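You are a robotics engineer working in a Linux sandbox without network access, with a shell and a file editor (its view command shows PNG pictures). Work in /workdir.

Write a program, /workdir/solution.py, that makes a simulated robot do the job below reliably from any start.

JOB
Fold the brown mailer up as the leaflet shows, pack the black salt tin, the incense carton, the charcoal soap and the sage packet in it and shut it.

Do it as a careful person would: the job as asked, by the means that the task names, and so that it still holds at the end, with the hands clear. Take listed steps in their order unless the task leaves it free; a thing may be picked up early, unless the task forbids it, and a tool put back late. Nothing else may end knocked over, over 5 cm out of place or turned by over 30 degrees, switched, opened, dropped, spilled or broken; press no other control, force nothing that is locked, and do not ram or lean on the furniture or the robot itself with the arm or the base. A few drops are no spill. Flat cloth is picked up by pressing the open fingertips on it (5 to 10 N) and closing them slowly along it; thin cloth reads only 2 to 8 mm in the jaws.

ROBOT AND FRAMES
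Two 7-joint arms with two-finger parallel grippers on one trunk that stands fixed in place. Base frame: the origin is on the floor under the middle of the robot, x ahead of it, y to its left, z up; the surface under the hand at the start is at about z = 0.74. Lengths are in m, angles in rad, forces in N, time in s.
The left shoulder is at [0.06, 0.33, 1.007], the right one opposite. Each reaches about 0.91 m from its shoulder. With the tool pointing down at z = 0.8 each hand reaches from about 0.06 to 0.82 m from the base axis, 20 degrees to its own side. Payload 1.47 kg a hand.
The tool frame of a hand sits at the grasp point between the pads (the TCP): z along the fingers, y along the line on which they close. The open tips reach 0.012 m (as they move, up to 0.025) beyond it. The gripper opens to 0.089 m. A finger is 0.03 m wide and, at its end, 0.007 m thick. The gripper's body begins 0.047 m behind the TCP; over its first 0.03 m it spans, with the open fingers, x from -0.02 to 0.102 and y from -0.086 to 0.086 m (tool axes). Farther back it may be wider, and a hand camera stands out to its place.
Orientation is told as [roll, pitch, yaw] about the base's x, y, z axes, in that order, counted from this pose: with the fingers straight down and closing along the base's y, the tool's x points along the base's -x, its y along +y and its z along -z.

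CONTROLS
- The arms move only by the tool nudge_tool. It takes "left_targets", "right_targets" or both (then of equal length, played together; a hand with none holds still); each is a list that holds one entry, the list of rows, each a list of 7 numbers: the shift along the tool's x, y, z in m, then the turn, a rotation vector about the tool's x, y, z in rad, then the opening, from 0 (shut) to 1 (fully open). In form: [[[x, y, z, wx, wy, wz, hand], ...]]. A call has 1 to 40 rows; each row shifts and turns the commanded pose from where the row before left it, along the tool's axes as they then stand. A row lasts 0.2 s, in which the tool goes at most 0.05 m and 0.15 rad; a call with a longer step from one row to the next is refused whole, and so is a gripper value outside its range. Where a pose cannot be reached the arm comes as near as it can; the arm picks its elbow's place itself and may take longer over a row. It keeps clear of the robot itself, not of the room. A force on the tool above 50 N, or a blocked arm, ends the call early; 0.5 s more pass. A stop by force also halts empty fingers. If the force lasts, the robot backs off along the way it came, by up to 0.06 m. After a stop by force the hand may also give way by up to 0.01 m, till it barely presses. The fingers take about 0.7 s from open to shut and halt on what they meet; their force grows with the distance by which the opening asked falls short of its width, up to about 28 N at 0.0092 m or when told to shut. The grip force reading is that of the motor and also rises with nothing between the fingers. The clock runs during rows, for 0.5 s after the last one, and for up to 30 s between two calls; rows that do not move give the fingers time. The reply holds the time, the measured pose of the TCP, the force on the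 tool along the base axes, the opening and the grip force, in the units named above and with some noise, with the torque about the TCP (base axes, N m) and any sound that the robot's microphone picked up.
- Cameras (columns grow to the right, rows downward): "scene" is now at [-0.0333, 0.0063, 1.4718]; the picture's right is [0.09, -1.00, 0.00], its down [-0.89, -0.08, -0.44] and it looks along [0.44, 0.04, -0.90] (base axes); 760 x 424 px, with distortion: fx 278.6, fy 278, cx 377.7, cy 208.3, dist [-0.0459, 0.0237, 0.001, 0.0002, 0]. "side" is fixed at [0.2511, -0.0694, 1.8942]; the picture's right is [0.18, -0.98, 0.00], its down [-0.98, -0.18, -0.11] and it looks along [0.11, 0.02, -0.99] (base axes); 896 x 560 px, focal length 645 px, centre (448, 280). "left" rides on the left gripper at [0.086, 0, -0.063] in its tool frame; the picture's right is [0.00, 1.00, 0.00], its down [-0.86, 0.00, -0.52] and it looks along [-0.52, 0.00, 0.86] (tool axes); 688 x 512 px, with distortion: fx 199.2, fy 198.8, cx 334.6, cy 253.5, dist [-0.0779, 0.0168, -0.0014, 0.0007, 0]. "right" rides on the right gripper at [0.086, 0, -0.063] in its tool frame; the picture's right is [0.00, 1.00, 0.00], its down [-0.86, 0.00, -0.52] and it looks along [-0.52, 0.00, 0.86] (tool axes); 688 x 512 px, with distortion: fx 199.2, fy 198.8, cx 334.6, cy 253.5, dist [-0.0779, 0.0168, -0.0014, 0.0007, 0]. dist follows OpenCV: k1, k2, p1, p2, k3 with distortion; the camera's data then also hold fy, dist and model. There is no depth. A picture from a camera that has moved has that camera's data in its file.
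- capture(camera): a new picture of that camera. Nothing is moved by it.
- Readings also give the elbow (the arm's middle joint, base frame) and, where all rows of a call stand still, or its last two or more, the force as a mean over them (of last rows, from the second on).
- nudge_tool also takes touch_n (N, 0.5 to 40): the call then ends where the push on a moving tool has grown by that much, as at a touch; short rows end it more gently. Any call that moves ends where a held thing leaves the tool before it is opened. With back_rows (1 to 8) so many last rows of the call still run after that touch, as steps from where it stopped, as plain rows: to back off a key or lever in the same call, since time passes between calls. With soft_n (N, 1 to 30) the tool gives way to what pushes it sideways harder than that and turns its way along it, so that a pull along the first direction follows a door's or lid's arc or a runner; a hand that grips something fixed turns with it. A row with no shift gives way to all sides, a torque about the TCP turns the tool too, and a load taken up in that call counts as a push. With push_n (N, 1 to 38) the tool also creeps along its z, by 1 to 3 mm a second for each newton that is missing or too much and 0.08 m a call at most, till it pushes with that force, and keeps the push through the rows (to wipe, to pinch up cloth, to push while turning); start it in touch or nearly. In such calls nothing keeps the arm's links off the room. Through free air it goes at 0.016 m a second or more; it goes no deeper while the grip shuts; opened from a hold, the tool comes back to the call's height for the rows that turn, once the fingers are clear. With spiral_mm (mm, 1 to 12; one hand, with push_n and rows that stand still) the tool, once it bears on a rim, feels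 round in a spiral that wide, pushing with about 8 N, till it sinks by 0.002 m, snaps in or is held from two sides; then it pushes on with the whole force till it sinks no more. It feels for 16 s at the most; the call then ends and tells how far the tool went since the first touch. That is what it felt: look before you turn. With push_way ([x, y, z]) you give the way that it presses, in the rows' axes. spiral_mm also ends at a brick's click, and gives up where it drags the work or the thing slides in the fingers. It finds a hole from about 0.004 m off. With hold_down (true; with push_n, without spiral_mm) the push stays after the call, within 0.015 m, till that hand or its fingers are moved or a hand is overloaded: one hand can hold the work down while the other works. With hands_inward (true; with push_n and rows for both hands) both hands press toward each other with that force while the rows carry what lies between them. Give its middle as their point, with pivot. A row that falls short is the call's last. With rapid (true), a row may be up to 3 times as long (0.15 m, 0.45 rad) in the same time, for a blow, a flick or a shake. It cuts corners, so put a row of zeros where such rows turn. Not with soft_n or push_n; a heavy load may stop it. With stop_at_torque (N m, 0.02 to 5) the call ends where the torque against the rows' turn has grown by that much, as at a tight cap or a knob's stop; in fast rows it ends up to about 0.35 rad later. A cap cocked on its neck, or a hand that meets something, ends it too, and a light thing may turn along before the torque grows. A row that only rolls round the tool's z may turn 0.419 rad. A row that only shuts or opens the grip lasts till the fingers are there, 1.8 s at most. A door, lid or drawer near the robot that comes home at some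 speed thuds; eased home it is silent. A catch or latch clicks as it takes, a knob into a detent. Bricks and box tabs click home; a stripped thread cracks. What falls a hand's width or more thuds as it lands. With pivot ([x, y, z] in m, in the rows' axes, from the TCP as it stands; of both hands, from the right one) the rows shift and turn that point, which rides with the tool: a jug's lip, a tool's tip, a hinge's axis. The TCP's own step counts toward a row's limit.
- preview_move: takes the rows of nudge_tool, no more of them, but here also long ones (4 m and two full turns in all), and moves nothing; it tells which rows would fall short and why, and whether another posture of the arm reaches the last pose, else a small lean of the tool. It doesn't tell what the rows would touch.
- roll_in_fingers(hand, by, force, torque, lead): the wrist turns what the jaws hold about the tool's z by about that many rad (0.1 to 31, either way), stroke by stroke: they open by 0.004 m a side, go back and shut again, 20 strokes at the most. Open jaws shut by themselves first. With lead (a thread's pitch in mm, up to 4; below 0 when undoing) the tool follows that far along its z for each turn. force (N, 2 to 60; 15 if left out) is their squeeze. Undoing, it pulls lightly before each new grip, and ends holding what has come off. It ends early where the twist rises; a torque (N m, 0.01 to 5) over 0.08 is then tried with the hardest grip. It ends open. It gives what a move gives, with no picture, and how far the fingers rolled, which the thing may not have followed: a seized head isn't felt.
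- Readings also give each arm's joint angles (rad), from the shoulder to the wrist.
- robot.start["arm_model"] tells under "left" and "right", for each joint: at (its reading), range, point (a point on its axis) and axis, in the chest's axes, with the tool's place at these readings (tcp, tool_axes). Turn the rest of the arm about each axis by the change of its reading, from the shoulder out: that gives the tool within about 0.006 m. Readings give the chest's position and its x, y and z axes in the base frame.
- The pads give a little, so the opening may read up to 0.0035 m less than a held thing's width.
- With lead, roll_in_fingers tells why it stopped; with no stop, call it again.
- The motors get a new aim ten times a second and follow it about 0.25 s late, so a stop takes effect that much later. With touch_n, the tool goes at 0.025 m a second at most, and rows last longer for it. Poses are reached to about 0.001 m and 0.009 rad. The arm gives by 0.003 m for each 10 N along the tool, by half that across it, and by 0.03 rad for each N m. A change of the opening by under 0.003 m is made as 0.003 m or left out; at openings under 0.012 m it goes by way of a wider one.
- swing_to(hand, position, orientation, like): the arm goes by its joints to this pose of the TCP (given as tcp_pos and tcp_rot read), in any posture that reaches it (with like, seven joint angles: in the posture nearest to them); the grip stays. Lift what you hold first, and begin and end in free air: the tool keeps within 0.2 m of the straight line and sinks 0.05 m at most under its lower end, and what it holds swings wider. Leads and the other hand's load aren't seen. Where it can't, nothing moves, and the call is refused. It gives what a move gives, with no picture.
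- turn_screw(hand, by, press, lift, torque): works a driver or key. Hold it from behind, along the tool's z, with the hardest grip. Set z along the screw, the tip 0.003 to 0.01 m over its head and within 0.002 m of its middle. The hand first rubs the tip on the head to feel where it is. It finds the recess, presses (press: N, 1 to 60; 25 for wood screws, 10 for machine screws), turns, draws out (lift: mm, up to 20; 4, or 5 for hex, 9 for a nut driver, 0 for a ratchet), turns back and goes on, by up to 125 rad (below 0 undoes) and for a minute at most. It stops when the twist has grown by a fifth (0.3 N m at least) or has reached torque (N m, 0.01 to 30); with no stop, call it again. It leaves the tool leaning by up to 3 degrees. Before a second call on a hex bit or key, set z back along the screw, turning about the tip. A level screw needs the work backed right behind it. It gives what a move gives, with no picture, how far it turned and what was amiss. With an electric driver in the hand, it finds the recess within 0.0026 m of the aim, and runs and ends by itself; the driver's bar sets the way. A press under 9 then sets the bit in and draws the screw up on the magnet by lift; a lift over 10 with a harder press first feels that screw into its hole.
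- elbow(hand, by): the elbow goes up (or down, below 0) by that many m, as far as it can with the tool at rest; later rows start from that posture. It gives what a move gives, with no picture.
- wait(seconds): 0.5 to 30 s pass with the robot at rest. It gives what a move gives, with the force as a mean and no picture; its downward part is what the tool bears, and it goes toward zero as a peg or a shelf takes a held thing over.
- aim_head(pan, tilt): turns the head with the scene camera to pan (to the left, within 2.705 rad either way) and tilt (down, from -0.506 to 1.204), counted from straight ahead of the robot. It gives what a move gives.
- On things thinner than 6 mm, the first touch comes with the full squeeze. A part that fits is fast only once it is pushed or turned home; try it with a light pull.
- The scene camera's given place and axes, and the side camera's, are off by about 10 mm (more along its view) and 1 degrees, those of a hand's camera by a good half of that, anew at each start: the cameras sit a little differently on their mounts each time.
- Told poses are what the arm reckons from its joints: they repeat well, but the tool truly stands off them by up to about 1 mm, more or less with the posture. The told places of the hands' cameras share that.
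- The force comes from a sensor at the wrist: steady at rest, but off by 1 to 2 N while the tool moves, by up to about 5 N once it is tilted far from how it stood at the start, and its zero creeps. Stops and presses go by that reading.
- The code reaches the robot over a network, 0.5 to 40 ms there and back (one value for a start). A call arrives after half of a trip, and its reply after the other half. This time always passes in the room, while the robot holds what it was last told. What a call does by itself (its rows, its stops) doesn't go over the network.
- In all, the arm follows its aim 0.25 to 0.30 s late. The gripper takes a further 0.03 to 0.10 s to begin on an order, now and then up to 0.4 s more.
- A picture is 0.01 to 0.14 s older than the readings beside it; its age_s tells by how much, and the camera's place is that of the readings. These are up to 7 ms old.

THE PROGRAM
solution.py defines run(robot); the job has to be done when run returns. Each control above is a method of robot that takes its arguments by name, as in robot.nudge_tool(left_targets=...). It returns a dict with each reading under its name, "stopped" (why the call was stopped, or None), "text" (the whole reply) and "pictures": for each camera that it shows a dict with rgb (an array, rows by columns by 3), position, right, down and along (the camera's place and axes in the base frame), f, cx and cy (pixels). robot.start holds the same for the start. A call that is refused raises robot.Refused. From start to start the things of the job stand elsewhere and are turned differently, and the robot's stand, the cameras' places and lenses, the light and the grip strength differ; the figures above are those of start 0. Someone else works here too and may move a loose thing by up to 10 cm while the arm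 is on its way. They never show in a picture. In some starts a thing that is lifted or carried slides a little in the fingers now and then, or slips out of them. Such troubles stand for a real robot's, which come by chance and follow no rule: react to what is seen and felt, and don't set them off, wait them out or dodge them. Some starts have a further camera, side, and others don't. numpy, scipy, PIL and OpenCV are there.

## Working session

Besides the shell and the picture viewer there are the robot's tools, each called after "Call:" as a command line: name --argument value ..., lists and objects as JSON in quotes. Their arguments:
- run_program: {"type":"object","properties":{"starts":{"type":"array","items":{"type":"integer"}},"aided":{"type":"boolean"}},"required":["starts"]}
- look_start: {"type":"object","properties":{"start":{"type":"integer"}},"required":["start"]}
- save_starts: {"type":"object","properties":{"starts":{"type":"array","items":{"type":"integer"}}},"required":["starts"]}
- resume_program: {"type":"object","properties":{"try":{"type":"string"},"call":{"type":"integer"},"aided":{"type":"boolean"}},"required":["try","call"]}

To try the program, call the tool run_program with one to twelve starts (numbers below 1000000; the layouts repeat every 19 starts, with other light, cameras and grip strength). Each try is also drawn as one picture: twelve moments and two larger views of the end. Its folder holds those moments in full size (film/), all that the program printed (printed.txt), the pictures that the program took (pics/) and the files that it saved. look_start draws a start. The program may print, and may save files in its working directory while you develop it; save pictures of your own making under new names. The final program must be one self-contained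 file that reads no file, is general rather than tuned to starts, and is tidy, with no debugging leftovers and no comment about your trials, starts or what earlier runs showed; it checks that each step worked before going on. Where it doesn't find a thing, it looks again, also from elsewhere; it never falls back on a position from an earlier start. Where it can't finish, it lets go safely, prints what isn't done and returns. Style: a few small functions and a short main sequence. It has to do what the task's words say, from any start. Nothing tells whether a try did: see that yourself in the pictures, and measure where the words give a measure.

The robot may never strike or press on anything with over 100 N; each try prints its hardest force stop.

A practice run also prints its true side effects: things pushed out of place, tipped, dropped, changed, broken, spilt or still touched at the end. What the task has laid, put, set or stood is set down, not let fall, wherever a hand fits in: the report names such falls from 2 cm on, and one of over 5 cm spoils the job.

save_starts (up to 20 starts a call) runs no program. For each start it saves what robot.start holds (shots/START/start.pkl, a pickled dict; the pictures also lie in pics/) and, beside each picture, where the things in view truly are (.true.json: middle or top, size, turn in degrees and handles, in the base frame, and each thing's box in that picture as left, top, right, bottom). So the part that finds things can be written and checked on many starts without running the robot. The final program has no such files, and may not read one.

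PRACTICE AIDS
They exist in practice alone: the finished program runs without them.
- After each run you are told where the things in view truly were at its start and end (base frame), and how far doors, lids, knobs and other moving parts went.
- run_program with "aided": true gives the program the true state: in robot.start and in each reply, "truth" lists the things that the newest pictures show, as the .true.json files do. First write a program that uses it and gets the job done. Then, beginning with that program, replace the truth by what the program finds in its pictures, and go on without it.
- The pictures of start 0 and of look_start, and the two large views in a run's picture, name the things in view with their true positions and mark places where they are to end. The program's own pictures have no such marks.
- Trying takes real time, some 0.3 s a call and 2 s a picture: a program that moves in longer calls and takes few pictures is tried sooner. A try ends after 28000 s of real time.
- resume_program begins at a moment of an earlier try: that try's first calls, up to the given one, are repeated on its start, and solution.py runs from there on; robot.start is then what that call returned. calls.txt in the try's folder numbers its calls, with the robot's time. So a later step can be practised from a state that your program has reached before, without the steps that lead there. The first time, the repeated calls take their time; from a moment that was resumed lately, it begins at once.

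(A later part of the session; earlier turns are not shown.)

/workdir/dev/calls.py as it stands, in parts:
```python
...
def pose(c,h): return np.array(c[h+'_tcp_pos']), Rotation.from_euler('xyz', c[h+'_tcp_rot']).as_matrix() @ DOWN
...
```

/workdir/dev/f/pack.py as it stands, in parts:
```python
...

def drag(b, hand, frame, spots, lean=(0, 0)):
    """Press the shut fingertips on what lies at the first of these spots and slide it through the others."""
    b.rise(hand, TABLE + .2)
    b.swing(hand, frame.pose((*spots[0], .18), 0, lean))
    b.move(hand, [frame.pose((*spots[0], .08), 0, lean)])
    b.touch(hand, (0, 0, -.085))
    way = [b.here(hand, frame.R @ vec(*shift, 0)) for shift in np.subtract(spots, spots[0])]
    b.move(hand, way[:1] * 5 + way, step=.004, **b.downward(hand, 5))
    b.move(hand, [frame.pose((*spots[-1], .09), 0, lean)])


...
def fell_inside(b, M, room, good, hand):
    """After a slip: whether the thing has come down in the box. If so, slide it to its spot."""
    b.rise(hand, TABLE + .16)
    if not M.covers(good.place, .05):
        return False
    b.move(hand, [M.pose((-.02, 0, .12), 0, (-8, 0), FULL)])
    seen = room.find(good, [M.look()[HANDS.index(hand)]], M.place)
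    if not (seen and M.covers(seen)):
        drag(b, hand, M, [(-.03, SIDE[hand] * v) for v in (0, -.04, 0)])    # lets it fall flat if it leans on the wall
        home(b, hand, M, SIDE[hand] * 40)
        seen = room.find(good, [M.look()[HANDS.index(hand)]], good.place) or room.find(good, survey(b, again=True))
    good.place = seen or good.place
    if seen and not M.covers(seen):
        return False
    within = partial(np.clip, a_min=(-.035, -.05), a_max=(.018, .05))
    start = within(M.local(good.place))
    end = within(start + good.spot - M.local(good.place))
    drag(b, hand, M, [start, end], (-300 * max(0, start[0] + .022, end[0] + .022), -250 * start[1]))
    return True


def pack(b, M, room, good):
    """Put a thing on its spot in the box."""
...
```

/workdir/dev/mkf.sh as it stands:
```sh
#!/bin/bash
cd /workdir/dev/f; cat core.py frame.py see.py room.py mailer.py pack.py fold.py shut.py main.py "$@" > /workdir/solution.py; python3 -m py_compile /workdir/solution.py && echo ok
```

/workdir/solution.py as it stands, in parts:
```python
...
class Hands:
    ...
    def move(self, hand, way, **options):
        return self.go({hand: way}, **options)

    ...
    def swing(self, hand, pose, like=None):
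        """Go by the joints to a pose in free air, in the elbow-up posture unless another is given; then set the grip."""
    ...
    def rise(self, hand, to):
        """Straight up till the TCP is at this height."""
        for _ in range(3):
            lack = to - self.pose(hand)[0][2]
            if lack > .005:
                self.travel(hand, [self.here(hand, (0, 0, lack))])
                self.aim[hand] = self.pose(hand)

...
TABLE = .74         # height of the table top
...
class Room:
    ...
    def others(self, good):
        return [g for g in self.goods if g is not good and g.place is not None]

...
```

```bash
cd /workdir; cat dev/f/room.py dev/f/mailer.py; dev/py dev/calls.py runs/113_start100 515 545 lr 2>&1 | cut -c1-220 | head -50
```

```text
def block(long, wide):
    return mirrored([(-long / 2, wide / 2), (long / 2, wide / 2)])


def placed(points, place):
    return np.array(points)[..., :2] @ rot('z', place[2])[:2, :2].T + place[:2]


class Map:
    """What the views show of a level patch, seen from straight above: its edges and its colour."""

    def __init__(self, views, centre, half, z, cell):
        axes = [np.arange(c - h, c + h, cell) for c, h in zip(centre, half)]
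        self.cell, self.grid = cell, np.stack(np.meshgrid(*axes, [z], indexing='ij'), -1)[:, :, 0]
        shades = np.array([view.sample(view.shade, view.project(self.grid)) for view in views])
        slope = (np.gradient(shades, axis=1) + 1j * np.gradient(shades, axis=2)) * (1 / cell)
        edges = (slope ** 2).sum(-1) * (1 / ((np.abs(slope) ** 2).sum(-1) + 30 ** 2))
        self.edges = np.nansum(edges, 0) / np.maximum(np.isfinite(edges).sum(0), 1)
        self.colour = np.ma.median(np.ma.masked_invalid(shades), 0).filled(0)

    def like(self, colour):
        """How near each spot comes to this colour, from 0 to 1; brightness counts less, as things may glare."""
        off = cv2.GaussianBlur(self.colour, (0, 0), .005 / self.cell) - colour
        light = off.mean(-1)
        return 1 / (1 + ((off - light[..., None]) ** 2).sum(-1) / .12 ** 2 + (light / .4) ** 2)

    def match(self, outline, yaws, tint=None, allowed=1, sides=1):
        """Score and place (x, y, yaw) at which an outline (its weakest of so many sides) fits the edges, and its area a tint."""
        def total(image, kernel):
            return cv2.filter2D(image.astype(np.float32), -1, kernel.astype(np.float32), borderType=cv2.BORDER_CONSTANT)

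        def agreement(rim):
            return (total(self.edges.real, rim.real) + total(self.edges.imag, rim.imag)) / np.abs(rim).sum()

        size, best = int(np.linalg.norm(outline, axis=1).max() / self.cell) + 3, (-1, None)
        for yaw in yaws:
            area = np.zeros((2 * size + 1,) * 2, np.float32)
            corners = placed(outline, vec(0, 0, yaw)) / self.cell + size
            cv2.fillPoly(area, [np.round(corners[:, ::-1] * 16).astype(np.int32)], 1, shift=4)
            slope = np.dstack(np.gradient(cv2.GaussianBlur(area, (0, 0), .7))) @ (1, 1j)
            side = np.round((np.angle(slope, deg=True) - yaw) / 90) % sides
            score = np.min([agreement(slope ** 2 * (side == i)) for i in range(sides)], 0) * allowed
            if tint is not None:
                score *= total(tint, area / area.sum())
            if score.max() > best[0]:
                best = score.max(), vec(*self.grid.reshape(-1, 3)[score.argmax(), :2], yaw)
        return best


class Good:
    """One of the things to be packed: its shape and colour, how it is held and where it goes."""

    def __init__(self, name, outline, colour, width, spot, ahead, lean):
        self.name, self.outline, self.colour, self.width = name, outline, colour, width
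        self.spot, self.ahead, self.lean = spot, ahead, lean
        self.round, self.place, self.fallen = len(outline) > 4, None, False


HIGH = .019         # height of all four things
MIDDLE = -.007      # where the soap lies in the box, between the tin and the carton
DISC = [(.0215 * np.cos(a), -.0215 * np.sin(a)) for a in np.arange(24) * np.pi / 12]     # the label on the tin
DESK, STAND = (.58, 1.23), (.193, .42)      # sizes of the table and of the leaflet's foot


def goods():
    """In the order of packing. The jaws close along each outline's second axis; colours are relative to the table's."""
    return [Good('black salt tin', DISC, (-.58, -.65, -.77), .049, (.016, .008), 0, -15),
            Good('incense carton', block(.066, .036), (-.12, -.39, -.1), .036, (.016, -.029), .012, -8),
            Good('charcoal soap', block(.06, .038), (.12, .12, .09), .038, (.018, MIDDLE), .012, -9),
            Good('sage packet', block(.03, .072), (-.09, 0, -.21), .072, (-.031, 0), 0, 0)]


def apart(points, others):
    """Distance from each point to the nearest of the others, seen from above."""
    return cKDTree(np.reshape(others, (-1, np.shape(others)[-1]))[:, :2]).query(np.array(points)[..., :2])[0]


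BODY = vec(*[(x, s * y, z) for s in (1, -1) for x, y, z in (        # corners of a hand and its camera, in tool axes
    (.105, .022, -.056), (.018, .086, -.045), (-.018, .086, -.045), (.037, .05, -.077), (-.058, .02, -.077), (-.04, .05, -.077))])
BLANK = edges((0, 0, 0), {})[0][::3]
BESIDE = np.mgrid[-.05:.131:.02, -.32:.321:.02].T.reshape(-1, 2)    # where the hands work low down beside the mailer


class Room:
    """The table, the walls round it, the leaflet's stand and the things to be packed."""

    def __init__(self, views, blank):
        self.goods = goods()
        top = Map(views, (.5, 0), (.45, .85), TABLE, .005)
        self.desk = top.match(block(*DESK), [0])[1]
        self.front = self.desk[0] - DESK[0] / 2
        warm = np.clip((top.colour[..., 0] - top.colour[..., 2]) / .1, 0, 1) * (apart(top.grid, placed(BLANK, blank)) > .055)
        on_desk = (np.abs(top.grid[..., :2] - self.desk[:2]) < np.subtract(DESK, STAND) / 2 + .02).all(-1)
        self.stand = top.match(block(*STAND), range(-30, 31, 2), warm, on_desk)[1] - (.01, -.007, 0)

    def free(self, points):
        """How far points keep from the walls and the leaflet, which leans back."""
        h = points[..., 2] - TABLE if points.shape[-1] > 2 else 0
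        u, v = np.moveaxis((points[..., :2] - self.stand[:2]) @ rot('z', self.stand[2])[:2, :2], -1, 0)
        leaflet = np.maximum(np.maximum(.5 * h - u - STAND[0] / 2, np.abs(v) - STAND[1] / 2), h - .28)
        return np.minimum(leaflet, np.minimum(self.front + DESK[0] - points[..., 0], DESK[1] / 2 - np.abs(points[..., 1] - self.desk[1])))

    def others(self, good):
        return [g for g in self.goods if g is not good and g.place is not None]

    def neighbours(self, good):
        """Points on the outlines of the other things that still lie on the table."""
        return np.vstack([(0, 0)] + [placed(along(g.outline, .01)[0], g.place) for g in self.others(good)])

    def find(self, good, views, centre=None):
        """Look for a thing's top on the whole table, or round a spot that the last view shows best; its place, or None."""
        top = Map(views, *((self.desk, np.divide(DESK, 2)) if centre is None else (centre, (.15, .15))), TABLE + HIGH, .0025)
        allowed = (self.free(top.grid) > .02) & (apart(top.grid, [(0, 0, 0)] + [g.place for g in self.others(good)]) > .03)
        tint = top.like(good.colour)
        if good.round and good.fallen:      # the tin's underside is as grey as the table
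            tint = np.maximum(tint, .6 * top.like(0))
        score, place = top.match(good.outline, [0] if good.round else range(0, 180, 10), tint, allowed, 4)
        if score < .1:
            return None
        top = Map(views if centre is None else views[-1:], place, (.06, .06), TABLE + HIGH, .0007)
        return tuple(top.match(good.outline, [0] if good.round else place[2] + np.arange(-8, 9, 2), None, apart(top.grid, [place]) < .008)[1])

    def seek(self, good, views):
        place = self.find(good, views)
        if place is None:
            raise Stuck(f'the {good.name} is not to be seen')
        return place


def arm_length(hand, points):
    return apart(points, [(.06, SIDE[hand] * .33)])


def work_places(room):
    """Where the mailer is best folded, in easy reach and with room for the hands: while its front wall lies flat, and after."""
    def first(place):
        return vec(max(place[0], room.front + .14), *place[1:])

    def fault(place):
        sides = room.free(placed([(u, v) for u in (-.05, .09) for v in np.arange(-.3, .41, .05)], place)).min()
        near, far = arm_length('left', placed([(-.095, .128), (.3, .025)], place))
        lacks = .02 - sides, .035 - room.free(placed(BLANK, first(place))).min(), far - .69, (.28 - near) * .3
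        return np.maximum(0, lacks).sum() + .02 * np.hypot(2 * (place[0] - .39), place[1] - .04)

    best = min((vec(room.front + x, y, 0) for x in np.arange(.09, .205, .01) for y in np.arange(.03, .2, .01)), key=fault)
    return first(best), best


def slide_path(room, start, end):
    """Places through which the flat blank can slide, bowed aside as far as the leaflet and the walls demand."""
    end = end + (0, 0, 360 * np.round((start[2] - end[2]) / 360))
    t = np.linspace(0, 1, 25)[:, None]
    bow = np.minimum(1, 4 * np.minimum(t, 1 - t))

    def fault(path):
        points = np.array([placed(BLANK[::2], p) for p in path])
        free, over = room.free(points).min(1), room.front - points[..., 0].min(1)
        return (np.maximum(0, min(.02, free[0]) - free).sum() + np.maximum(0, over - max(.05, over[0])).sum() * .3
                + .02 * np.linalg.norm(np.diff(path[:, :2], axis=0), axis=1).sum())

    return min((start + (end - start) * t + bow * (x, y, 0) for x in np.arange(-4, 4) * .025 for y in np.arange(-2, 7) * .025), key=fault)


PRESS = mirrored([(-.09, .05), (0, .125), (0, .195), (.14, .06)]) + [(.175, 0), (.255, 0)]


def stroke(room, path):
    """Two spots on the blank for the left and the right hand, and how much of the path they can take it along."""
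    def usable(hand, spot):
        at = np.array([placed(spot, p) for p in path])
        p, R, _ = Frame((0, 0, 0)).pose((0, 0, 0), OUT[hand])
        body = (p + BODY * (1, .6, 1) @ R.T) + np.pad(at, ((0, 0), (0, 1)))[:, None]
        return ((at[:, 0] > room.front + .03) & (room.free(body).min(1) > .025) & (np.abs(arm_length(hand, at) - .47) < .21)
                & (SIDE[hand] * at[:, 1] > -.17)), at

    options = []
    for a, c in permutations(PRESS, 2):
        (left, p), (right, q) = usable('left', a), usable('right', c)
        span = np.linalg.norm(p[0] - q[0])
        good = left & right & (p[:, 1] - q[:, 1] > .16) & (np.abs(path[:, 2] - path[0, 2]) < 50) & (span > .24)
        options.append((np.cumprod(good).sum(), span, a, c))
    count, _, a, c = max(options)
    return {'left': a, 'right': c}, path[:count]


def parking(room, good, busy, mailer):
    """A hand, and a free spot for a thing that lies in the way; a spot in the middle if only the far hand has room for it."""
    spots = np.mgrid[room.front + .05:.7:.01, -.55:.55:.01].T.reshape(-1, 2)
    crowded = 3 * (.11 - apart(spots, [g.place for g in room.others(good)]))

    def best(hand, *lacks):
        lacks += crowded, .14 - room.free(spots), np.abs(arm_length(hand, spots) - .48) - .15, -.05 - SIDE[hand] * spots[:, 1]
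        fault = np.maximum(0, lacks).sum(0) + .02 * apart(spots, [good.place])
        return fault.min(), hand, spots[fault.argmin()]

    near, far = (best(hand, 3 * (.08 - apart(spots, busy))) for hand in (HANDS if good.place[1] > 0 else HANDS[::-1]))
    if abs(good.place[1]) < .05 and arm_length(far[1], good.place) < .68:
        return min(near, far)[1:]
    return (near if near[0] < far[0] + .015 else best(near[1], np.abs(spots[:, 1]), .13 - apart(spots, [mailer])))[1:]


class Mailer(Frame):
    """The mailer as last seen: its origin is under the middle of its floor, u points to the lid, v to the left."""

    def __init__(self, b, place):
        super().__init__(place)
        self.b, self.angles = b, {}

    def look(self, expected=()):
        """Take a picture with each hand and bring the place up to date, given the creases' expected angles."""
        self.angles.update(expected)
        views = [self.b.view(h) for h in HANDS]
        starts = self.place, search_mailer(views, self.angles, self.place, vec(.1, .1, 32))
        near, far = (fit_mailer(views, start, self.angles, list(self.angles)) for start in starts)
        self.place = (far if far[0] > 1.3 * near[0] else near)[1]
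        return views

    def measure(self, name, expected):
        """Look whether a crease rests at about the expected angle; returns that angle or the lesser one found."""
        before, views = self.place, self.look({name: expected})
        if crease_angle(views, self.place, self.angles, name, expected) != expected:
            self.place = before
            self.look({name: crease_angle(views, before, self.angles, name, expected)})
        return self.angles[name]

    def local(self, place):
        return (np.subtract(place, self.place) @ self.R)[:2]

    def covers(self, place, margin=0.):
        return (np.abs(self.local(place)) < vec(.0563, .0932) + margin).all()

    def upright(self):
        """Points on the edges that stand off the table; the others are put out of the way, at the base."""
        points = edges(self.place, self.angles)[0]
        return points * (points[:, 2:] > TABLE + .01)


def survey(b, again=False):
    """Pictures of the whole table from both hands, each turned four ways; again from higher up, ending out of the way."""
    views, spots = [], [(.36, .22, .39, 15), (.38, .25, .36, 90), (.36, .22, .29, 180), (.34, .18, .27, 270)]
    for hand in HANDS:
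        b.rise(hand, TABLE + .38)
    for x, y, z, yaw in spots + spots[:again]:
        for hand in HANDS:
            b.swing(hand, Frame((0, 0, 0)).pose((x, SIDE[hand] * y, z + .05 * again), SIDE[hand] * yaw, (0, 0), FULL))
        views += [b.view(h) for h in HANDS]
    return views


def calibrate(b, views):
    """Find the flat blank, and from its known shape how the cameras sit on the hands."""
    place = search_mailer(views[:2], {}, vec(.45, 0, 0), vec(.24, .4, 176))
    return fit_mailer(views, place, {}, mounts=list(b.mount.values()), spans=(12, 8, 4, 2, 2))[1]


def home(b, hand, M, yaw=None, over=.12):
    """Take a hand up and out to its own side, open it and set its posture afresh."""
    b.rise(hand, TABLE + over)
    p, R, gap = M.pose((-.03, SIDE[hand] * .26, .2), OUT[hand] if yaw is None else yaw, (0, 0), FULL)
    if abs(b.now[hand + '_joint angles'][6]) > 2:
        b.travel(hand, [b.here(hand, (0, 0, max(0, p[2] - b.aim[hand][0][2])), gap)])
    else:
        Q = b.aim[hand][1]
        b.travel(hand, [(p, turned(np.cross(Q[:, 2], R[:, 2])) @ Q, gap)])
    b.swing(hand, (p, R, gap))


def slide(b, spots, path, force=6.5):
    """Press on the blank with both hands and take it along a path."""
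    def poses(places, z):
        return {h: [Frame((*placed(spots[h], p), 0)).pose((0, 0, z[h]), OUT[h]) for p in places] for h in HANDS}

    b.go(poses(path[:1], dict.fromkeys(HANDS, .17)))
    for hand in HANDS:
        b.swing(hand, b.here(hand))
    b.go(poses(path[:1], dict.fromkeys(HANDS, .02)))
    b.go(poses(path[:1], dict.fromkeys(HANDS, -.005)), touch_n=3)
    z = {h: Frame(path[0]).tip(b.pose(h), 0)[2] for h in HANDS}
    for _ in range(3):
        z = {h: z[h] - (force - b.force(h)[2]) * .0004 for h in HANDS}
        b.go(poses(path[[0] * 3], z))
    b.go(poses(path, z), step=.005, touch_n=25)
    b.go(poses(path[-1:], dict.fromkeys(HANDS, .17)))


def make_room(b, M, room, first, later):
    """Slide the blank to where it can be folded, and first put aside what lies in the way."""
    for _ in range(20):
        for hand in HANDS:
            home(b, hand, Frame(first))
        M.look()
        off = np.hypot(*(M.place - first)[:2]) > .01 or abs((M.place[2] + 180) % 360 - 180) > 3
        path = slide_path(room, M.place, first) if off else M.place[None]
        busy = np.vstack([placed(BLANK, p) for p in path] + [placed(BESIDE, later)])
        in_the_way = [g for g in room.goods if apart(g.place, busy) < .06]
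        if in_the_way:
            park(b, M, room, in_the_way[0], busy)
        elif off:
            spots, path = stroke(room, path)
            if len(path) < 2:
                break
            slide(b, spots, path)
            M.place = path[-1]
        else:
            return
    raise Stuck('there is no room to fold the mailer')


def draw_near(b, M, place):
    """With its front wall up, the mailer can stand so near the table's edge that its far end is in easy reach."""
    for _ in range(3):
        if M.place[0] < place[0] + .012:
            return
        home(b, 'right', M)
        slide(b, {h: (0, SIDE[h] * .195) for h in HANDS}, np.linspace(M.place, place, 10))
        M.place = place
        for hand in HANDS:
            home(b, hand, M)
        M.look()
    raise Stuck('the mailer does not slide')
Traceback (most recent call last):
  File "/workdir/dev/calls.py", line 13, in <module>
    for c in stream('/workdir/runs/%s/calls.pk'%run):
             ~~~~~~^^^^^^^^^^^^^^^^^^^^^^^^^^^^^^^^^
  File "/workdir/dev/calls.py", line 6, in stream
    with open(p,'rb') as f:
         ~~~~^^^^^^^^
FileNotFoundError: [Errno 2] No such file or directory: '/workdir/runs/runs/113_start100/calls.pk'
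```

```bash
cd /workdir; cp -r dev/f dev/keep/f113; python3 - <<'E'
p='dev/f/pack.py'; s=open(p).read()
s=s.replace('''def drag(b, hand, frame, spots, lean=(0, 0)):
    """Press the shut fingertips on what lies at the first of these spots and slide it through the others."""
    b.rise(hand, TABLE + .2)
    b.swing(hand, frame.pose((*spots[0], .18), 0, lean))
    b.move(hand, [frame.pose((*spots[0], .08), 0, lean)])
''','''def drag(b, hand, frame, spots, lean=(0, 0)):
    """Press the shut fingertips on what lies at the first of these spots and slide it through the others."""
    entry = min(spots[0][0], -.025), spots[0][1]    # in the box, the way down keeps clear of the lid
    b.rise(hand, TABLE + .2)
    b.swing(hand, frame.pose((*entry, .18), 0, lean))
    b.move(hand, [frame.pose((*spot, .08), 0, lean) for spot in (entry, spots[0])])
''')
s=s.replace('''    drag(b, hand, M, [start, end], (-300 * max(0, start[0] + .022, end[0] + .022), -250 * start[1]))
    return True
''','''    if np.hypot(*(end - start)) > .005:
        drag(b, hand, M, [start, end], (-300 * max(0, start[0] + .022, end[0] + .022), -250 * start[1]))
    return True
''')
open(p,'w').write(s)
E
dev/py dev/calls.py 113_start100 515 552 lr 2>&1 | cut -c1-200 | head -50; dev/mkf.sh; wc solution.py
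```

```text
515 pick nu |l tip[187.3 313.1   7.1] g40 F[ 0.5 -0.1 -0.4] |r tip[ -29.  -259.2  199.5] g89 F[0.2 0.2 0.5]
516 pick nu |l tip[187.3 313.1   6.8] g36 F[ 0.4  0.  -0.4] |r tip[ -29.  -259.2  199.5] g89 F[0.3 0.1 0.6]
517 travel nu |l tip[-34.  264.2  42.8] g36 F[ 0.3  0.2 -0.5] |r tip[ -28.9 -259.1  199.5] g89 F[-0.   0.2  0.7]
518 swing sw |l tip[-24.6 257.7  48.3] g36 F[ 0.3  0.1 -0.5] |r tip[ -29.  -259.2  199.5] g89 F[0.3 0.2 0.3]
519 travel nu |l tip[-24.5 257.8  48.3] g36 F[ 0.3  0.2 -0.5] |r tip[ -28.9 -259.2  199.5] g89 F[0.2 0.1 0.4]
520 travel nu |l tip[  3.7 -27.3  89.3] g36 F[ 0.3 -0.3 -0.7] |r tip[ -28.9 -259.2  199.5] g89 F[0.  0.  0.4]
  look 522 [ 0.38   0.046 -3.   ] {'right rim': 89, 'right lining': 90, 'back': 89, 'front': 90, 'right wall': 90, 'tuck': 10, 'right back ear': 90, 'right front ear': 90}
524 travel nu |l tip[  4.6 -27.3  90.8] g36 F[ 0.2  0.2 -0.8] |r tip[ -28.9 -261.1  199.5] g89 F[-0.1  0.1  0.5]
525 carry nu |l tip[  4.4 -26.6  73.9] g33 F[ 0.5 -0.1 -0.3] |r tip[ -28.7 -261.2  199.5] g89 F[-0.1  0.1  0.5]
526 travel nu |l tip[  3.8 -27.2 136.2] g33 F[-0.   0.3 -0.1] |r tip[ -28.8 -261.2  199.5] g89 F[-0.1  0.1  0.4]
527 fell_inside nu |l tip[-19.4   3.2 119.4] g89 F[ 0.1  0.2 -0.6] |r tip[ -28.8 -261.2  199.5] g89 F[-0.3  0.4  0.6]
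  look 529 [ 0.38   0.046 -3.   ] {'tuck': 10, 'front': 90, 'left rim': 92, 'right rim': 89, 'back': 89, 'left lining': 87, 'left front ear': 90}
531 travel nu |l tip[-20.    1.7 188.4] g89 F[ 0.1  0.1 -0.4] |r tip[ -28.9 -261.2  199.5] g89 F[-0.2  0.5  0.8]
532 swing sw |l tip[ 14.8 -25.9 191.4] g89 F[ 0.3  0.1 -0.4] |r tip[ -28.8 -261.2  199.5] g89 F[-0.2  0.2  0.9]
533 swing nu |l tip[ 17.8 -27.  179.7] g0 F[ 0.2 -0.2 -0.3] |r tip[ -28.7 -261.2  199.5] g89 F[-0.   0.2  0.9]
534 drag nu |l tip[ 18.8 -27.3  82. ] g0 F[0.1 1.2 3. ] |r tip[ -28.8 -261.2  199.5] g89 F[0.1 0.9 0.8]
535 touch nu |l tip[ 18.  -27.6  41.2] g0 F[-0.4  0.4  1.9] |r tip[ -28.9 -261.1  199.5] g89 F[0.1 0.5 0.8]
536 drag nu |l tip[ 16.7 -27.2  38.2] g0 F[ 0.3 -0.5  2.7] |r tip[ -28.8 -261.2  199.5] g89 F[0.1 0.3 0.7]
537 drag nu |l tip[ 15.4 -26.9  88.6] g0 F[ 0.2 -0.1 -0.2] |r tip[ -28.8 -261.1  199.5] g89 F[0.1 0.4 0.7]
538 shove nu |l tip[12.5  7.3 49.7] g0 F[-0.7 -0.9  2.5] |r tip[ -28.8 -261.2  199.5] g89 F[0.1 0.2 0.5]
539 shove nu |l tip[12.   7.7 23.5] g0 F[-0.9 -0.   2. ] |r tip[ -28.9 -261.2  199.5] g89 F[-0.1  0.3  0.8]
540 shove nu |l tip[14.  -5.3 88.2] g0 F[ 0.1  0.  -1. ] |r tip[ -28.7 -261.2  199.5] g89 F[0.1 0.2 0.8]
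541 pack nu |l tip[-11.   -5.1 112.5] g0 F[-0.   0.1 -0.6] |r tip[ -28.8 -261.2  199.5] g89 F[-0.5  0.4  1. ]
542 travel nu |l tip[-12.6  -4.6 200.2] g89 F[ 0.1  0.1 -0.6] |r tip[ -28.9 -261.1  199.5] g89 F[0.1 0.3 0.7]
543 swing sw |l tip[-29.5 262.6 200.5] g89 F[ 0.3 -0.1 -0.4] |r tip[ -28.8 -261.   199.5] g89 F[-0.2 -0.   0.7]
544 swing sw |l tip[-29.1 261.8 200.3] g89 F[ 0.5  0.  -0.4] |r tip[  23.8 -400.7  199.3] g89 F[-0.4 -0.   0.6]
546 hover nu |l tip[-29.1 262.  200.3] g89 F[ 0.4 -0.1 -0.2] |r tip[  24.1 -400.8   89.5] g89 F[ 0.2 -0.2  0.8]
548 pick nu |l tip[-29.1 262.  200.3] g89 F[ 0.3  0.1 -0.3] |r tip[  25.  -400.    82.8] g68 F[0.  0.  0.8]
549 pick nu |l tip[-29.2 262.  200.3] g89 F[ 0.4  0.3 -0.3] |r tip[  22.3 -402.4   21.7] g68 F[-0.5  0.4  1.4]
550 travel nu |l tip[-29.1 261.9 200.4] g89 F[ 0.2  0.1 -0.4] |r tip[  21.  -402.7  181.3] g68 F[0.5 0.4 1.5]
551 swing sw |l tip[-29.1 262.  200.3] g89 F[ 0.3  0.  -0.6] |r tip[  31.3 -391.4  185. ] g68 F[-0.2 -0.1  0.9]
552 swing nu |l tip[-29.1 262.  200.3] g89 F[ 0.2 -0.1 -0.5] |r tip[  31.3 -391.4  179.6] g0 F[-0.2  0.1  1.1]
ok
 1398  9261 67745 solution.py
```

Call:
run_program --starts '[200,201]'

```text
start 200: the program ran to its end; ended at 1257 s after 687 calls; force stops 0; side effects: none; picture: runs/114_start200/film.png
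truly, at the start (base frame, m): brown mailer middle [0.411, -0.191, 0.741], turned 27.0 degrees; black salt tin middle [0.406, 0.337, 0.749], turned -137.0 degrees; brown mailer inside top [0.409, -0.188, 0.743], turned 27.0 degrees; incense carton middle [0.372, 0.24, 0.749], turned 161.0 degrees; charcoal soap middle [0.537, -0.342, 0.749], turned 8.0 degrees; sage packet middle [0.397, -0.411, 0.749], turned -97.0 degrees; brown mailer right lid wing middle [0.425, 0.012, 0.741], turned to 0.0 degrees (shut 90.0, open 0.0); brown mailer tuck flap middle [0.293, 0.038, 0.741], turned to -0.0 degrees (shut 90.0, open 0.0); brown mailer lid middle [0.331, -0.036, 0.741], turned to -0.0 degrees (shut 90.0, open 0.0); brown mailer front wall middle [0.45, -0.27, 0.741], turned to 0.0 degrees (shut 90.0, open 0.0); brown mailer left front ear middle [0.348, -0.321, 0.741], turned to -0.0 degrees (shut 90.0, open 0.0); brown mailer right back ear middle [0.473, -0.062, 0.741], turned to 0.0 degrees (shut 90.0, open 0.0); brown mailer back wall middle [0.37, -0.113, 0.741], turned to -0.0 degrees (shut 90.0, open 0.0); brown mailer right front ear middle [0.552, -0.216, 0.741], turned to -0.0 degrees (shut 90.0, open 0.0); brown mailer left outer wall middle [0.299, -0.248, 0.741], turned to -0.0 degrees (shut 90.0, open 0.0); brown mailer left lid wing middle [0.237, -0.084, 0.741], turned to 0.0 degrees (shut 90.0, open 0.0)
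truly, at the end (base frame, m): brown mailer middle [0.38, 0.033, 0.741], turned -88.0 degrees; black salt tin middle [0.393, 0.085, 0.753], turned -171.0 degrees; brown mailer inside top [0.384, 0.033, 0.743], turned -88.0 degrees; incense carton middle [0.397, -0.023, 0.752], turned 1.0 degrees; charcoal soap middle [0.398, 0.027, 0.752], turned 2.0 degrees; sage packet middle [0.348, 0.032, 0.752], turned 90.0 degrees; brown mailer right wall top middle [0.383, -0.057, 0.804], turned to 93.2 degrees (shut 90.0, open 0.0); brown mailer left wall top middle [0.377, 0.123, 0.804], turned to 93.1 degrees (shut 90.0, open 0.0); brown mailer right outer wall middle [0.383, -0.061, 0.773], turned to 89.6 degrees (shut 90.0, open 0.0); brown mailer left outer wall middle [0.377, 0.126, 0.773], turned to 89.6 degrees (shut 90.0, open 0.0); brown mailer right front ear middle [0.351, -0.058, 0.772], turned to 89.5 degrees (shut 90.0, open 0.0); brown mailer left front ear middle [0.346, 0.122, 0.772], turned to 89.5 degrees (shut 90.0, open 0.0); brown mailer right lid wing middle [0.384, -0.049, 0.779], turned to 90.6 degrees (shut 90.0, open 0.0); brown mailer left lid wing middle [0.379, 0.115, 0.779], turned to 89.7 degrees (shut 90.0, open 0.0); brown mailer right inner wall middle [0.383, -0.054, 0.773], turned to 86.1 degrees (shut 90.0, open 0.0); brown mailer left inner wall middle [0.377, 0.119, 0.773], turned to 86.2 degrees (shut 90.0, open 0.0)
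truly, parts that move: brown mailer right lid wing turns from 90 (shut) to 0 (open) degrees: 0 at the start, -0.9 to 90.6 on the way, 90.6 at the end; brown mailer tuck flap turns from 90 (shut) to 0 (open) degrees: -0 at the start, -0 to 110.1 on the way, 88.1 at the end; brown mailer lid turns from 90 (shut) to 0 (open) degrees: -0 at the start, -2 to 91.5 on the way, 91.5 at the end; brown mailer front wall turns from 90 (shut) to 0 (open) degrees: 0 at the start, 0 to 141.1 on the way, 89.5 at the end; brown mailer left front ear turns from 90 (shut) to 0 (open) degrees: -0 at the start, -12.8 to 125.1 on the way, 89.5 at the end; brown mailer right back ear turns from 90 (shut) to 0 (open) degrees: 0 at the start, -1.6 to 132.3 on the way, 89.5 at the end; brown mailer back wall turns from 90 (shut) to 0 (open) degrees: -0 at the start, -0 to 91.2 on the way, 90.9 at the end; brown mailer right front ear turns from 90 (shut) to 0 (open) degrees: -0 at the start, -12.8 to 128.9 on the way, 89.5 at the end

start 201: the program ran to its end; ended at 1408 s after 764 calls; force stops 0; side effects: none; picture: runs/114_start201/film.png
truly, at the start (base frame, m): brown mailer middle [0.463, -0.044, 0.741], turned -111.0 degrees; black salt tin middle [0.404, 0.198, 0.749], turned 138.0 degrees; brown mailer inside top [0.467, -0.046, 0.743], turned -111.0 degrees; incense carton middle [0.655, 0.183, 0.749], turned -84.0 degrees; charcoal soap middle [0.386, -0.348, 0.749], turned 94.0 degrees; sage packet middle [0.516, -0.25, 0.749], turned 24.0 degrees; brown mailer left front ear middle [0.423, 0.094, 0.741], turned to -0.0 degrees (shut 90.0, open 0.0); brown mailer left wall top middle [0.52, 0.106, 0.741], turned to 0.0 degrees (shut 90.0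, open 0.0); brown mailer left outer wall middle [0.507, 0.073, 0.741], turned to -0.0 degrees (shut 90.0, open 0.0); brown mailer left inner wall middle [0.532, 0.138, 0.741], turned to 0.0 degrees (shut 90.0, open 0.0); brown mailer front wall middle [0.381, -0.013, 0.741], turned to 0.0 degrees (shut 90.0, open 0.0); brown mailer left back ear middle [0.585, 0.033, 0.741], turned to 0.0 degrees (shut 90.0, open 0.0); brown mailer right inner wall middle [0.395, -0.226, 0.741], turned to 0.0 degrees (shut 90.0, open 0.0); brown mailer right wall top middle [0.407, -0.194, 0.741], turned to 0.0 degrees (shut 90.0, open 0.0); brown mailer right outer wall middle [0.419, -0.161, 0.741], turned to -0.0 degrees (shut 90.0, open 0.0); brown mailer back wall middle [0.546, -0.075, 0.741], turned to -0.0 degrees (shut 90.0, open 0.0)
truly, at the end (base frame, m): brown mailer middle [0.387, 0.033, 0.741], turned -91.0 degrees; black salt tin middle [0.402, 0.087, 0.753], turned 96.0 degrees; brown mailer inside top [0.391, 0.033, 0.743], turned -91.0 degrees; incense carton middle [0.401, -0.023, 0.752], turned 179.0 degrees; charcoal soap middle [0.405, 0.026, 0.752], turned 179.0 degrees; sage packet middle [0.355, 0.034, 0.752], turned 89.0 degrees; brown mailer right wall top middle [0.386, -0.057, 0.804], turned to 93.2 degrees (shut 90.0, open 0.0); brown mailer left wall top middle [0.388, 0.123, 0.804], turned to 93.2 degrees (shut 90.0, open 0.0); brown mailer right outer wall middle [0.386, -0.061, 0.773], turned to 89.6 degrees (shut 90.0, open 0.0); brown mailer left outer wall middle [0.388, 0.126, 0.773], turned to 89.6 degrees (shut 90.0, open 0.0); brown mailer right front ear middle [0.354, -0.057, 0.772], turned to 89.5 degrees (shut 90.0, open 0.0); brown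 mailer left front ear middle [0.356, 0.123, 0.772], turned to 89.5 degrees (shut 90.0, open 0.0); brown mailer right lid wing middle [0.387, -0.048, 0.779], turned to 91.5 degrees (shut 90.0, open 0.0); brown mailer right inner wall middle [0.386, -0.053, 0.773], turned to 86.2 degrees (shut 90.0, open 0.0); brown mailer left lid wing middle [0.389, 0.115, 0.779], turned to 90.0 degrees (shut 90.0, open 0.0); brown mailer left inner wall middle [0.388, 0.119, 0.773], turned to 86.1 degrees (shut 90.0, open 0.0)
truly, parts that move: brown mailer left front ear turns from 90 (shut) to 0 (open) degrees: -0 at the start, -11.7 to 124.6 on the way, 89.5 at the end; brown mailer left wall top turns from 90 (shut) to 0 (open) degrees: 0 at the start, -0.2 to 99.7 on the way, 93.2 at the end; brown mailer left outer wall turns from 90 (shut) to 0 (open) degrees: -0 at the start, -0 to 90.9 on the way, 89.6 at the end; brown mailer left inner wall turns from 90 (shut) to 0 (open) degrees: 0 at the start, 0 to 103.1 on the way, 86.1 at the end; brown mailer front wall turns from 90 (shut) to 0 (open) degrees: 0 at the start, 0 to 140.6 on the way, 89.5 at the end; brown mailer left back ear turns from 90 (shut) to 0 (open) degrees: 0 at the start, -1.2 to 134.8 on the way, 89.5 at the end; brown mailer right inner wall turns from 90 (shut) to 0 (open) degrees: 0 at the start, 0 to 100.1 on the way, 86.2 at the end; brown mailer right wall top turns from 90 (shut) to 0 (open) degrees: 0 at the start, -0.3 to 98.6 on the way, 93.2 at the end
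```

```bash
cd /workdir; ls runs/114_start200 runs/114_start201; cat runs/114_start20*/printed.txt; cp solution.py dev/keep/solution_114.py; cp -r dev/f dev/keep/f114
```

```text
runs/114_start200:
calls.txt
film
film.png
pics
printed.txt
solution.py

runs/114_start201:
calls.txt
film
film.png
pics
printed.txt
solution.py
```

View /workdir/runs/114_start201/film.png

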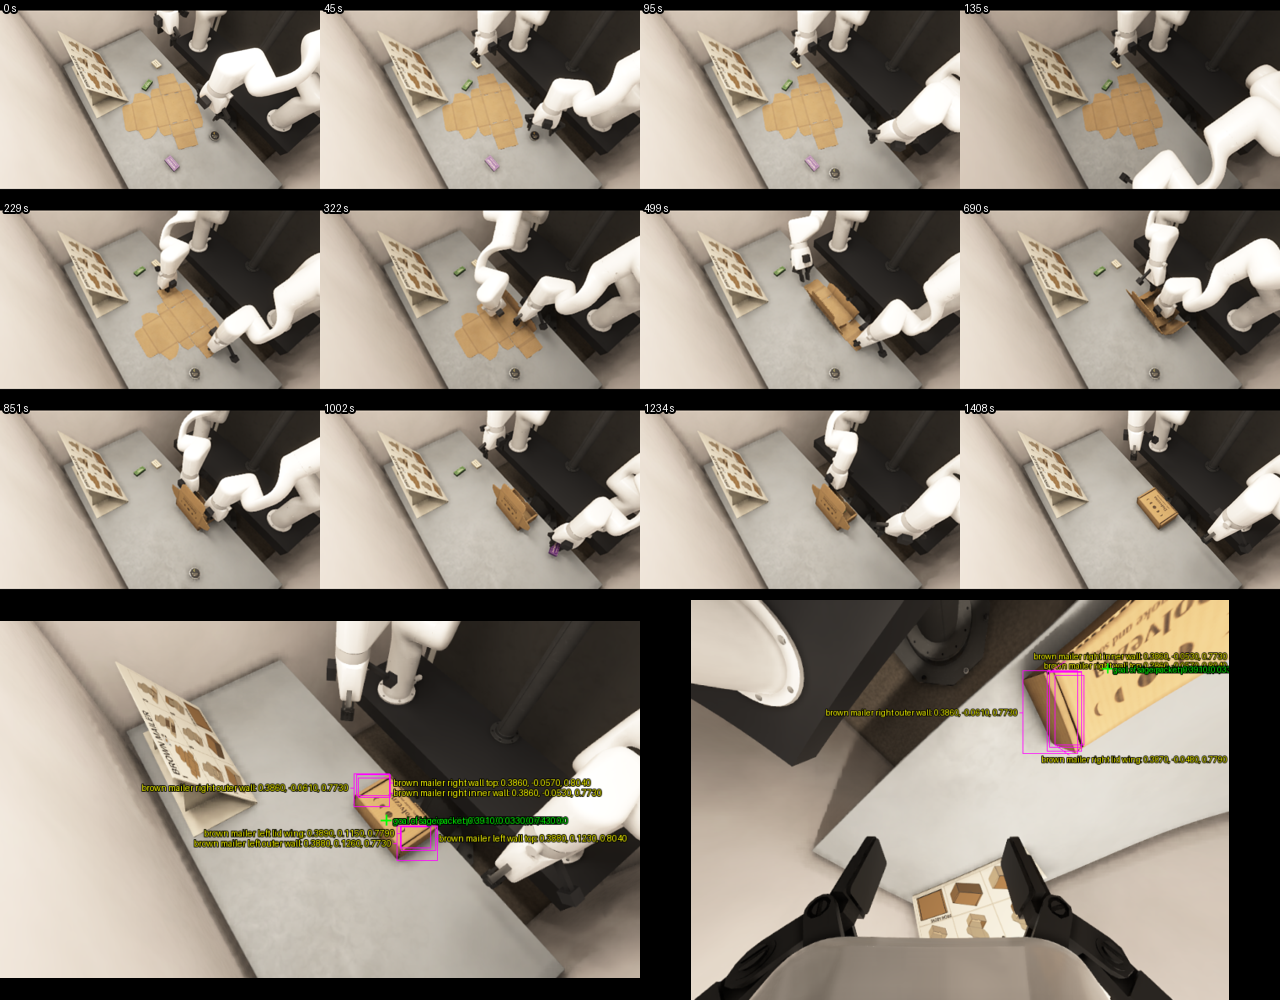

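```bash
cd /workdir; ls -la --time-style=full-iso runs/114_start200 runs/114_start201 | cut -c30-; cat dev/res.py; cat dev/f/hook.py; cat dev/q.sh
```

```text
 4096 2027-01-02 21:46:12.109970425 +0000 .
 4096 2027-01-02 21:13:32.864391030 +0000 ..
15239 1970-01-01 00:00:00.000000000 +0000 calls.txt
 4096 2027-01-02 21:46:11.853970436 +0000 film
60937 1970-01-01 00:00:00.000000000 +0000 film.png
12288 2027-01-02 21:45:34.877111404 +0000 pics
    0 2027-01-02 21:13:33.177351189 +0000 printed.txt
67745 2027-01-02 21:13:32.871866727 +0000 solution.py



 4096 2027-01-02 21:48:23.625964807 +0000 .
 4096 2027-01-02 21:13:32.864391030 +0000 ..
17005 1970-01-01 00:00:00.000000000 +0000 calls.txt
 4096 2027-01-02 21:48:23.333964819 +0000 film
26928 1970-01-01 00:00:00.000000000 +0000 film.png
12288 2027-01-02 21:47:45.287823740 +0000 pics
    0 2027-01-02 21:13:32.801046417 +0000 printed.txt
67745 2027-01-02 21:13:32.477483524 +0000 solution.py
"""res.py RUN N [fit] -> dev/f/state.py with the state at the last look up to call N"""
from calls import *
run,n=sys.argv[1],int(sys.argv[2]); L=[c for c in stream('/workdir/runs/%s/calls.pk'%run) if 'look' in c and c['look']<=n]
A={}
for c in L: A.update({k:v for k,v in c['true'][1].items() if abs(v)>2 or k in A})
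c=L[-1]; li=lambda x:None if x is None else np.round(x,5).tolist()
fit=len(sys.argv)>3
S=dict(n=n,mount={h:li(m) for h,m in c['mount'].items()},wide={h:float(c.get('wide',{}).get(h,.45)) for h in HANDS},place=li(c['place'] if fit or c['true'][0] is None else c['true'][0]),
  angles={k:float(v) for k,v in (c['angles'] if fit else {**c['angles'],**A}).items()},room=c.get('room') and (li(c['room'][0]),li(c['room'][1]),[li(p) for p in c['room'][2]]))
open('/workdir/dev/f/state.py','w').write('RESUME = %r\n'%S); print(c['look'],c['who'],S['place'],{k:round(v) for k,v in S['angles'].items()})

import json, time, pickle, sys
np.set_printoptions(suppress=True, precision=3, linewidth=200)
_log = open('log.txt', 'w'); _shots = open('shots.pk', 'wb'); _calls = open('calls.pk', 'wb')
def print(*a):
    _log.write(' '.join(str(x) for x in a) + '\n'); _log.flush()
TH, STATE = {}, {'n': 0, 'shots': 0, 'step': ''}
def _who():
    f, out = sys._getframe(2), []
    while f and f.f_code.co_name != 'run':
        if f.f_code.co_name[0] not in '_<' and f.f_code.co_name not in ('go', 'move', 'view', 'look', 'call', 'fold', 'fold_up', 'get_ready', 'measure'): out.append(f.f_code.co_name)
        f = f.f_back
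    return '/'.join(out[::-1][-3:])
def _name(n): return {'front wall': 'front', 'back wall': 'back', 'tuck flap': 'tuck'}.get(n, n).replace('outer wall', 'wall').replace('wall top', 'rim').replace('inner wall', 'lining').replace('lid wing', 'wing')
class Loud:
    def __init__(self, robot): self.robot, self.start, self.Refused = robot, robot.start, robot.Refused
    def __getattr__(self, name):
        def call(**k):
            STATE['n'] += 1
            r = getattr(self.robot, name)(**k)
            if name == 'capture':
                p = dict(r['pictures'][k['camera']]); rgb = p.pop('rgb'); T = {t['name']: t for t in r.get('truth') or []}; TH.update(T); STATE.setdefault('fresh', {}).update(T)
                pickle.dump(dict(tag=_who(), hand=k['camera'], pic=p, png=cv2.imencode('.png', rgb)[1], truth=r.get('truth'), n=STATE['n'], now=STATE.get('now'),
                                 mount=STATE['b'].mount.get(k['camera'], np.zeros(6)).copy()), _shots); _shots.flush(); STATE['shots'] += 1
            elif 'chest axes' in r['text']:
                STATE['now'] = {k: v for k, v in r.items() if k.startswith(('left', 'right', 'time'))}
                pickle.dump(dict(n=STATE['n'], who=_who(), call=name, args=k, **STATE['now']), _calls); _calls.flush()
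                for e in r['text'].split('chest axes')[1].split('\n')[1:]:
                    if not e.startswith(('head pan', 'stops so', 'hardest press')) and 'held thing left' not in e * (not STATE['b'].carrying) and 'changed by as much' not in e and not ('touch_n' in k and 'touch' in e and 'touch' in _who()) and 'push_n' not in k or 'click' in e:
                        print('  #%d %s: %s' % (STATE['n'], _who(), e[:150]))
            return r
        return call
_init = Hands.__init__
def _hands(self, robot):
    STATE['b'] = self; _init(self, Loud(robot))
Hands.__init__ = _hands
_go = Hands.go
def _loud_go(self, *a, **k):
    r = _go(self, *a, **k)
    for h in HANDS:
        if h in a[0] and 'rise' not in _who() and 'settle' not in _who():
            e = 1000 * (self.pose(h)[0] - self.aim[h][0])
            if np.abs(e).max() > 6 and np.abs(self.force(h)).max() < 3: print('  SHORT', STATE['n'], _who(), h, self.pose(h)[0], np.round(e, 1), self.now[h + '_joint angles'])
    return r
Hands.go = _loud_go
def true_state(T):
    A = {_name(n[13:]): t['now'] for n, t in T.items() if 'now' in t}; m = T.get('brown mailer')
    return m and vec(*m['centre'][:2], (m['yaw'] + 270) % 360 - 180), A
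def _short(n): return ''.join(w[0] for w in n.split()) if ' ' in n and n.split()[1] != 'wing' else n[0] + 'g' if ' ' in n else n
CHEAT = False; SIDECAM = True
_look = Mailer.look
def _loud_look(self, *a, **k):
    STATE['fresh'] = {}; before = (self.place.copy(), dict(self.angles)); r = _look(self, *a, **k); n = STATE['n']
    if TH and SIDECAM:
        for cam in ('side', 'scene'):
            if cam in self.b.robot.start['pictures'] or cam == 'scene' and 'brown mailer' not in STATE['fresh']:
                self.b.robot.capture(camera=cam); break
    p, A = true_state(STATE['fresh'])
    pickle.dump(dict(look=n, who=_who(), before=before, args=a, place=self.place.copy(), angles=dict(self.angles), true=(p, A), mount={h: m.copy() for h, m in self.b.mount.items()},
        wide={h: self.b.arm[h].wide for h in HANDS}, room='room' in STATE and (STATE['room'].desk, STATE['room'].stand, [g.place for g in STATE['room'].goods])), _calls); _calls.flush()
    e = None if p is None else (self.place - p + (0, 0, 180)) % (1e9, 1e9, 360) - (0, 0, 180) if 0 else np.r_[(self.place - p)[:2] * 1e3, (self.place[2] - p[2] + 180) % 360 - 180]
    changed = [k for k in sorted(A) if abs(A[k] - SEEN.get(k, 0)) > 2.5]; SEEN.update({k: A[k] for k in changed})
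    print(n, _who(), self.place if e is None else 'e' + str(np.round(e, 1)), ' '.join('%s=%.0f/%.0f' % (_short(k), A[k], self.angles.get(k, 0)) for k in changed))
    for g in STATE['room'].goods if 'room' in STATE else []:
        t = STATE['fresh'].get(g.name)
        if t and g.place is not None and t['centre'][2] > .78: print('    held', g.name, np.round((np.array(t['centre']) - (*g.place[:2], .8285)) * 1e3, 1), t.get('tilt'))
    if CHEAT:
        if e is not None and (np.abs(e[:2]).max() > 2.5 or abs(e[2]) > 1.3): self.place = p; print('    cheat')
        self.angles.update({k: v for k, v in A.items() if k in self.angles or abs(v) > 2})
    return r
Mailer.look = _loud_look
_find = Room.find
def _loud_find(self, good, *a, **k):
    r = _find(self, good, *a, **k); t = TH.get(good.name)
    if t and r is not None:
        print(STATE['n'], 'find', good.name, 'e', np.round(np.r_[(np.array(r[:2]) - t['centre'][:2]) * 1e3, 0 if good.round else (r[2] - t['yaw'] + (0 if 'sage' in good.name else 90)) % 180 - 90], 1))
    else: print(STATE['n'], 'find', good.name, r)
    return r
Room.find = _loud_find
def _noted(name):
    f = globals()[name]
    def _w(*a, **k):
        r = f(*a, **k); b = STATE['b']
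        if name == 'calibrate': p = true_state(TH)[0]; print(STATE['n'], 'calibrate', r, p is not None and np.round((r - p) * (1e3, 1e3, 1), 1), [np.round(m * (1e3, 1e3, 1e3, 57, 57, 57), 1) for m in b.mount.values()])
        if name == 'pick': print(STATE['n'], 'pick', a[3].name, a[4], r, b.now[a[4] + '_opening'], b.now[a[4] + '_gripper_force'])
        if name == 'crease_angle': print(STATE['n'], 'crease', a[3], r)
        if name == 'fell_inside': print(STATE['n'], 'inside', a[3].name, r)
        if name == 'slide': print(STATE['n'], 'slide', a[1], a[2][0], a[2][-1])
        if name == 'pry_once' and not r: print(STATE['n'], 'pry slipped')
        if name == 'work_places': print('work', r, 'desk', a[0].desk, 'stand', a[0].stand)
        return r
    globals()[name] = _w
for _n in ('fell_inside', 'crease_angle', 'calibrate', 'pick', 'slide', 'pry_once', 'work_places'): _noted(_n)
OLD = {}; SEEN = {}
def ang(b, tag='', cams=('side',)):
    STATE['fresh'] = {}
    for c in cams:
        b.robot.capture(camera=c if c in b.robot.start['pictures'] or c in HANDS else 'scene')
    p, A = true_state(STATE['fresh'])
    for w, e in (('back', 1), ('front', -1)):
        for s in HANDS:
            t = STATE['fresh'].get('brown mailer %s %s ear' % (s, w))
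            if t and w not in A and abs(t['axis'][2]) > .01:
                a = np.array(t['axis']) * np.sign(t['axis'][2]); A[w] = np.degrees(np.arctan2(a[2], a[0] * e))
    print(STATE['n'], tag, '' if p is None or np.abs((p - OLD.get(0, 0)) / (1, 1, 1000)).max() < .0015 else OLD.update({0: p}) or p, ' '.join('%s=%.1f' % (_short(k), A[k]) for k in sorted(A) if abs(A[k] - OLD.get(k, 0)) > .5)); OLD.update(A)
    return p, A
def resume(robot):
    b = Hands(robot); S = RESUME; STATE['n'] = S['n']
    for h in HANDS: b.mount[h][:] = S['mount'][h]; b.arm[h].wide = S['wide'][h]
    M = Mailer(b, S['place']); M.angles = dict(S['angles']); room = None
    if S.get('room'):
        room = Room.__new__(Room); room.desk, room.stand = map(np.array, S['room'][:2]); room.front = room.desk[0] - DESK[0] / 2; room.goods = goods(); STATE['room'] = room
        for g, p in zip(room.goods, S['room'][2]): g.place = None if p is None else np.array(p)
    return b, M, room
_rinit = Room.__init__
def _room(self, *a): STATE['room'] = self; _rinit(self, *a)
Room.__init__ = _room
#!/bin/bash
# short log: drop routine lines
cd /workdir/runs; n=$(ls -d [0-9]* | sort | tail -1 | cut -d_ -f1)
for d in ${1:-$n}_start${2:-*}; do echo "== $d"; python3 - $d/log.txt <<'P'
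import sys,re
for l in open(sys.argv[1]):
    l=l.rstrip()
    m=re.search(r'e ?\[ *([-\d. e+]+)\]',l)
    if m and not l.startswith('Stopped') and '#' not in l:
        v=[abs(float(x)) for x in m[1].split()]
        odd=[k for k,a,b in re.findall(r'(\w+)=(-?\d+)/(-?\d+)',l) if abs(int(a)-int(b))>8 and k!='rw']
        if (v[0]<2.6 and v[1]<2.6 and v[2]<(3.1 if 'find' in l else 1.1)) and not odd: continue
    if re.search(r'crease (front 77|back 75|.* ear 82|.* wall 47|.* wing 89|lid 68|lid 90)$',l) or 'calibrate' in l or 'held ' in l[:10] or ' pick ' in l: continue
    print(l[:200].replace("{'left': ",'').replace("'right': ",'').replace('; the commanded pose is now the measured one',''))
P
done
```

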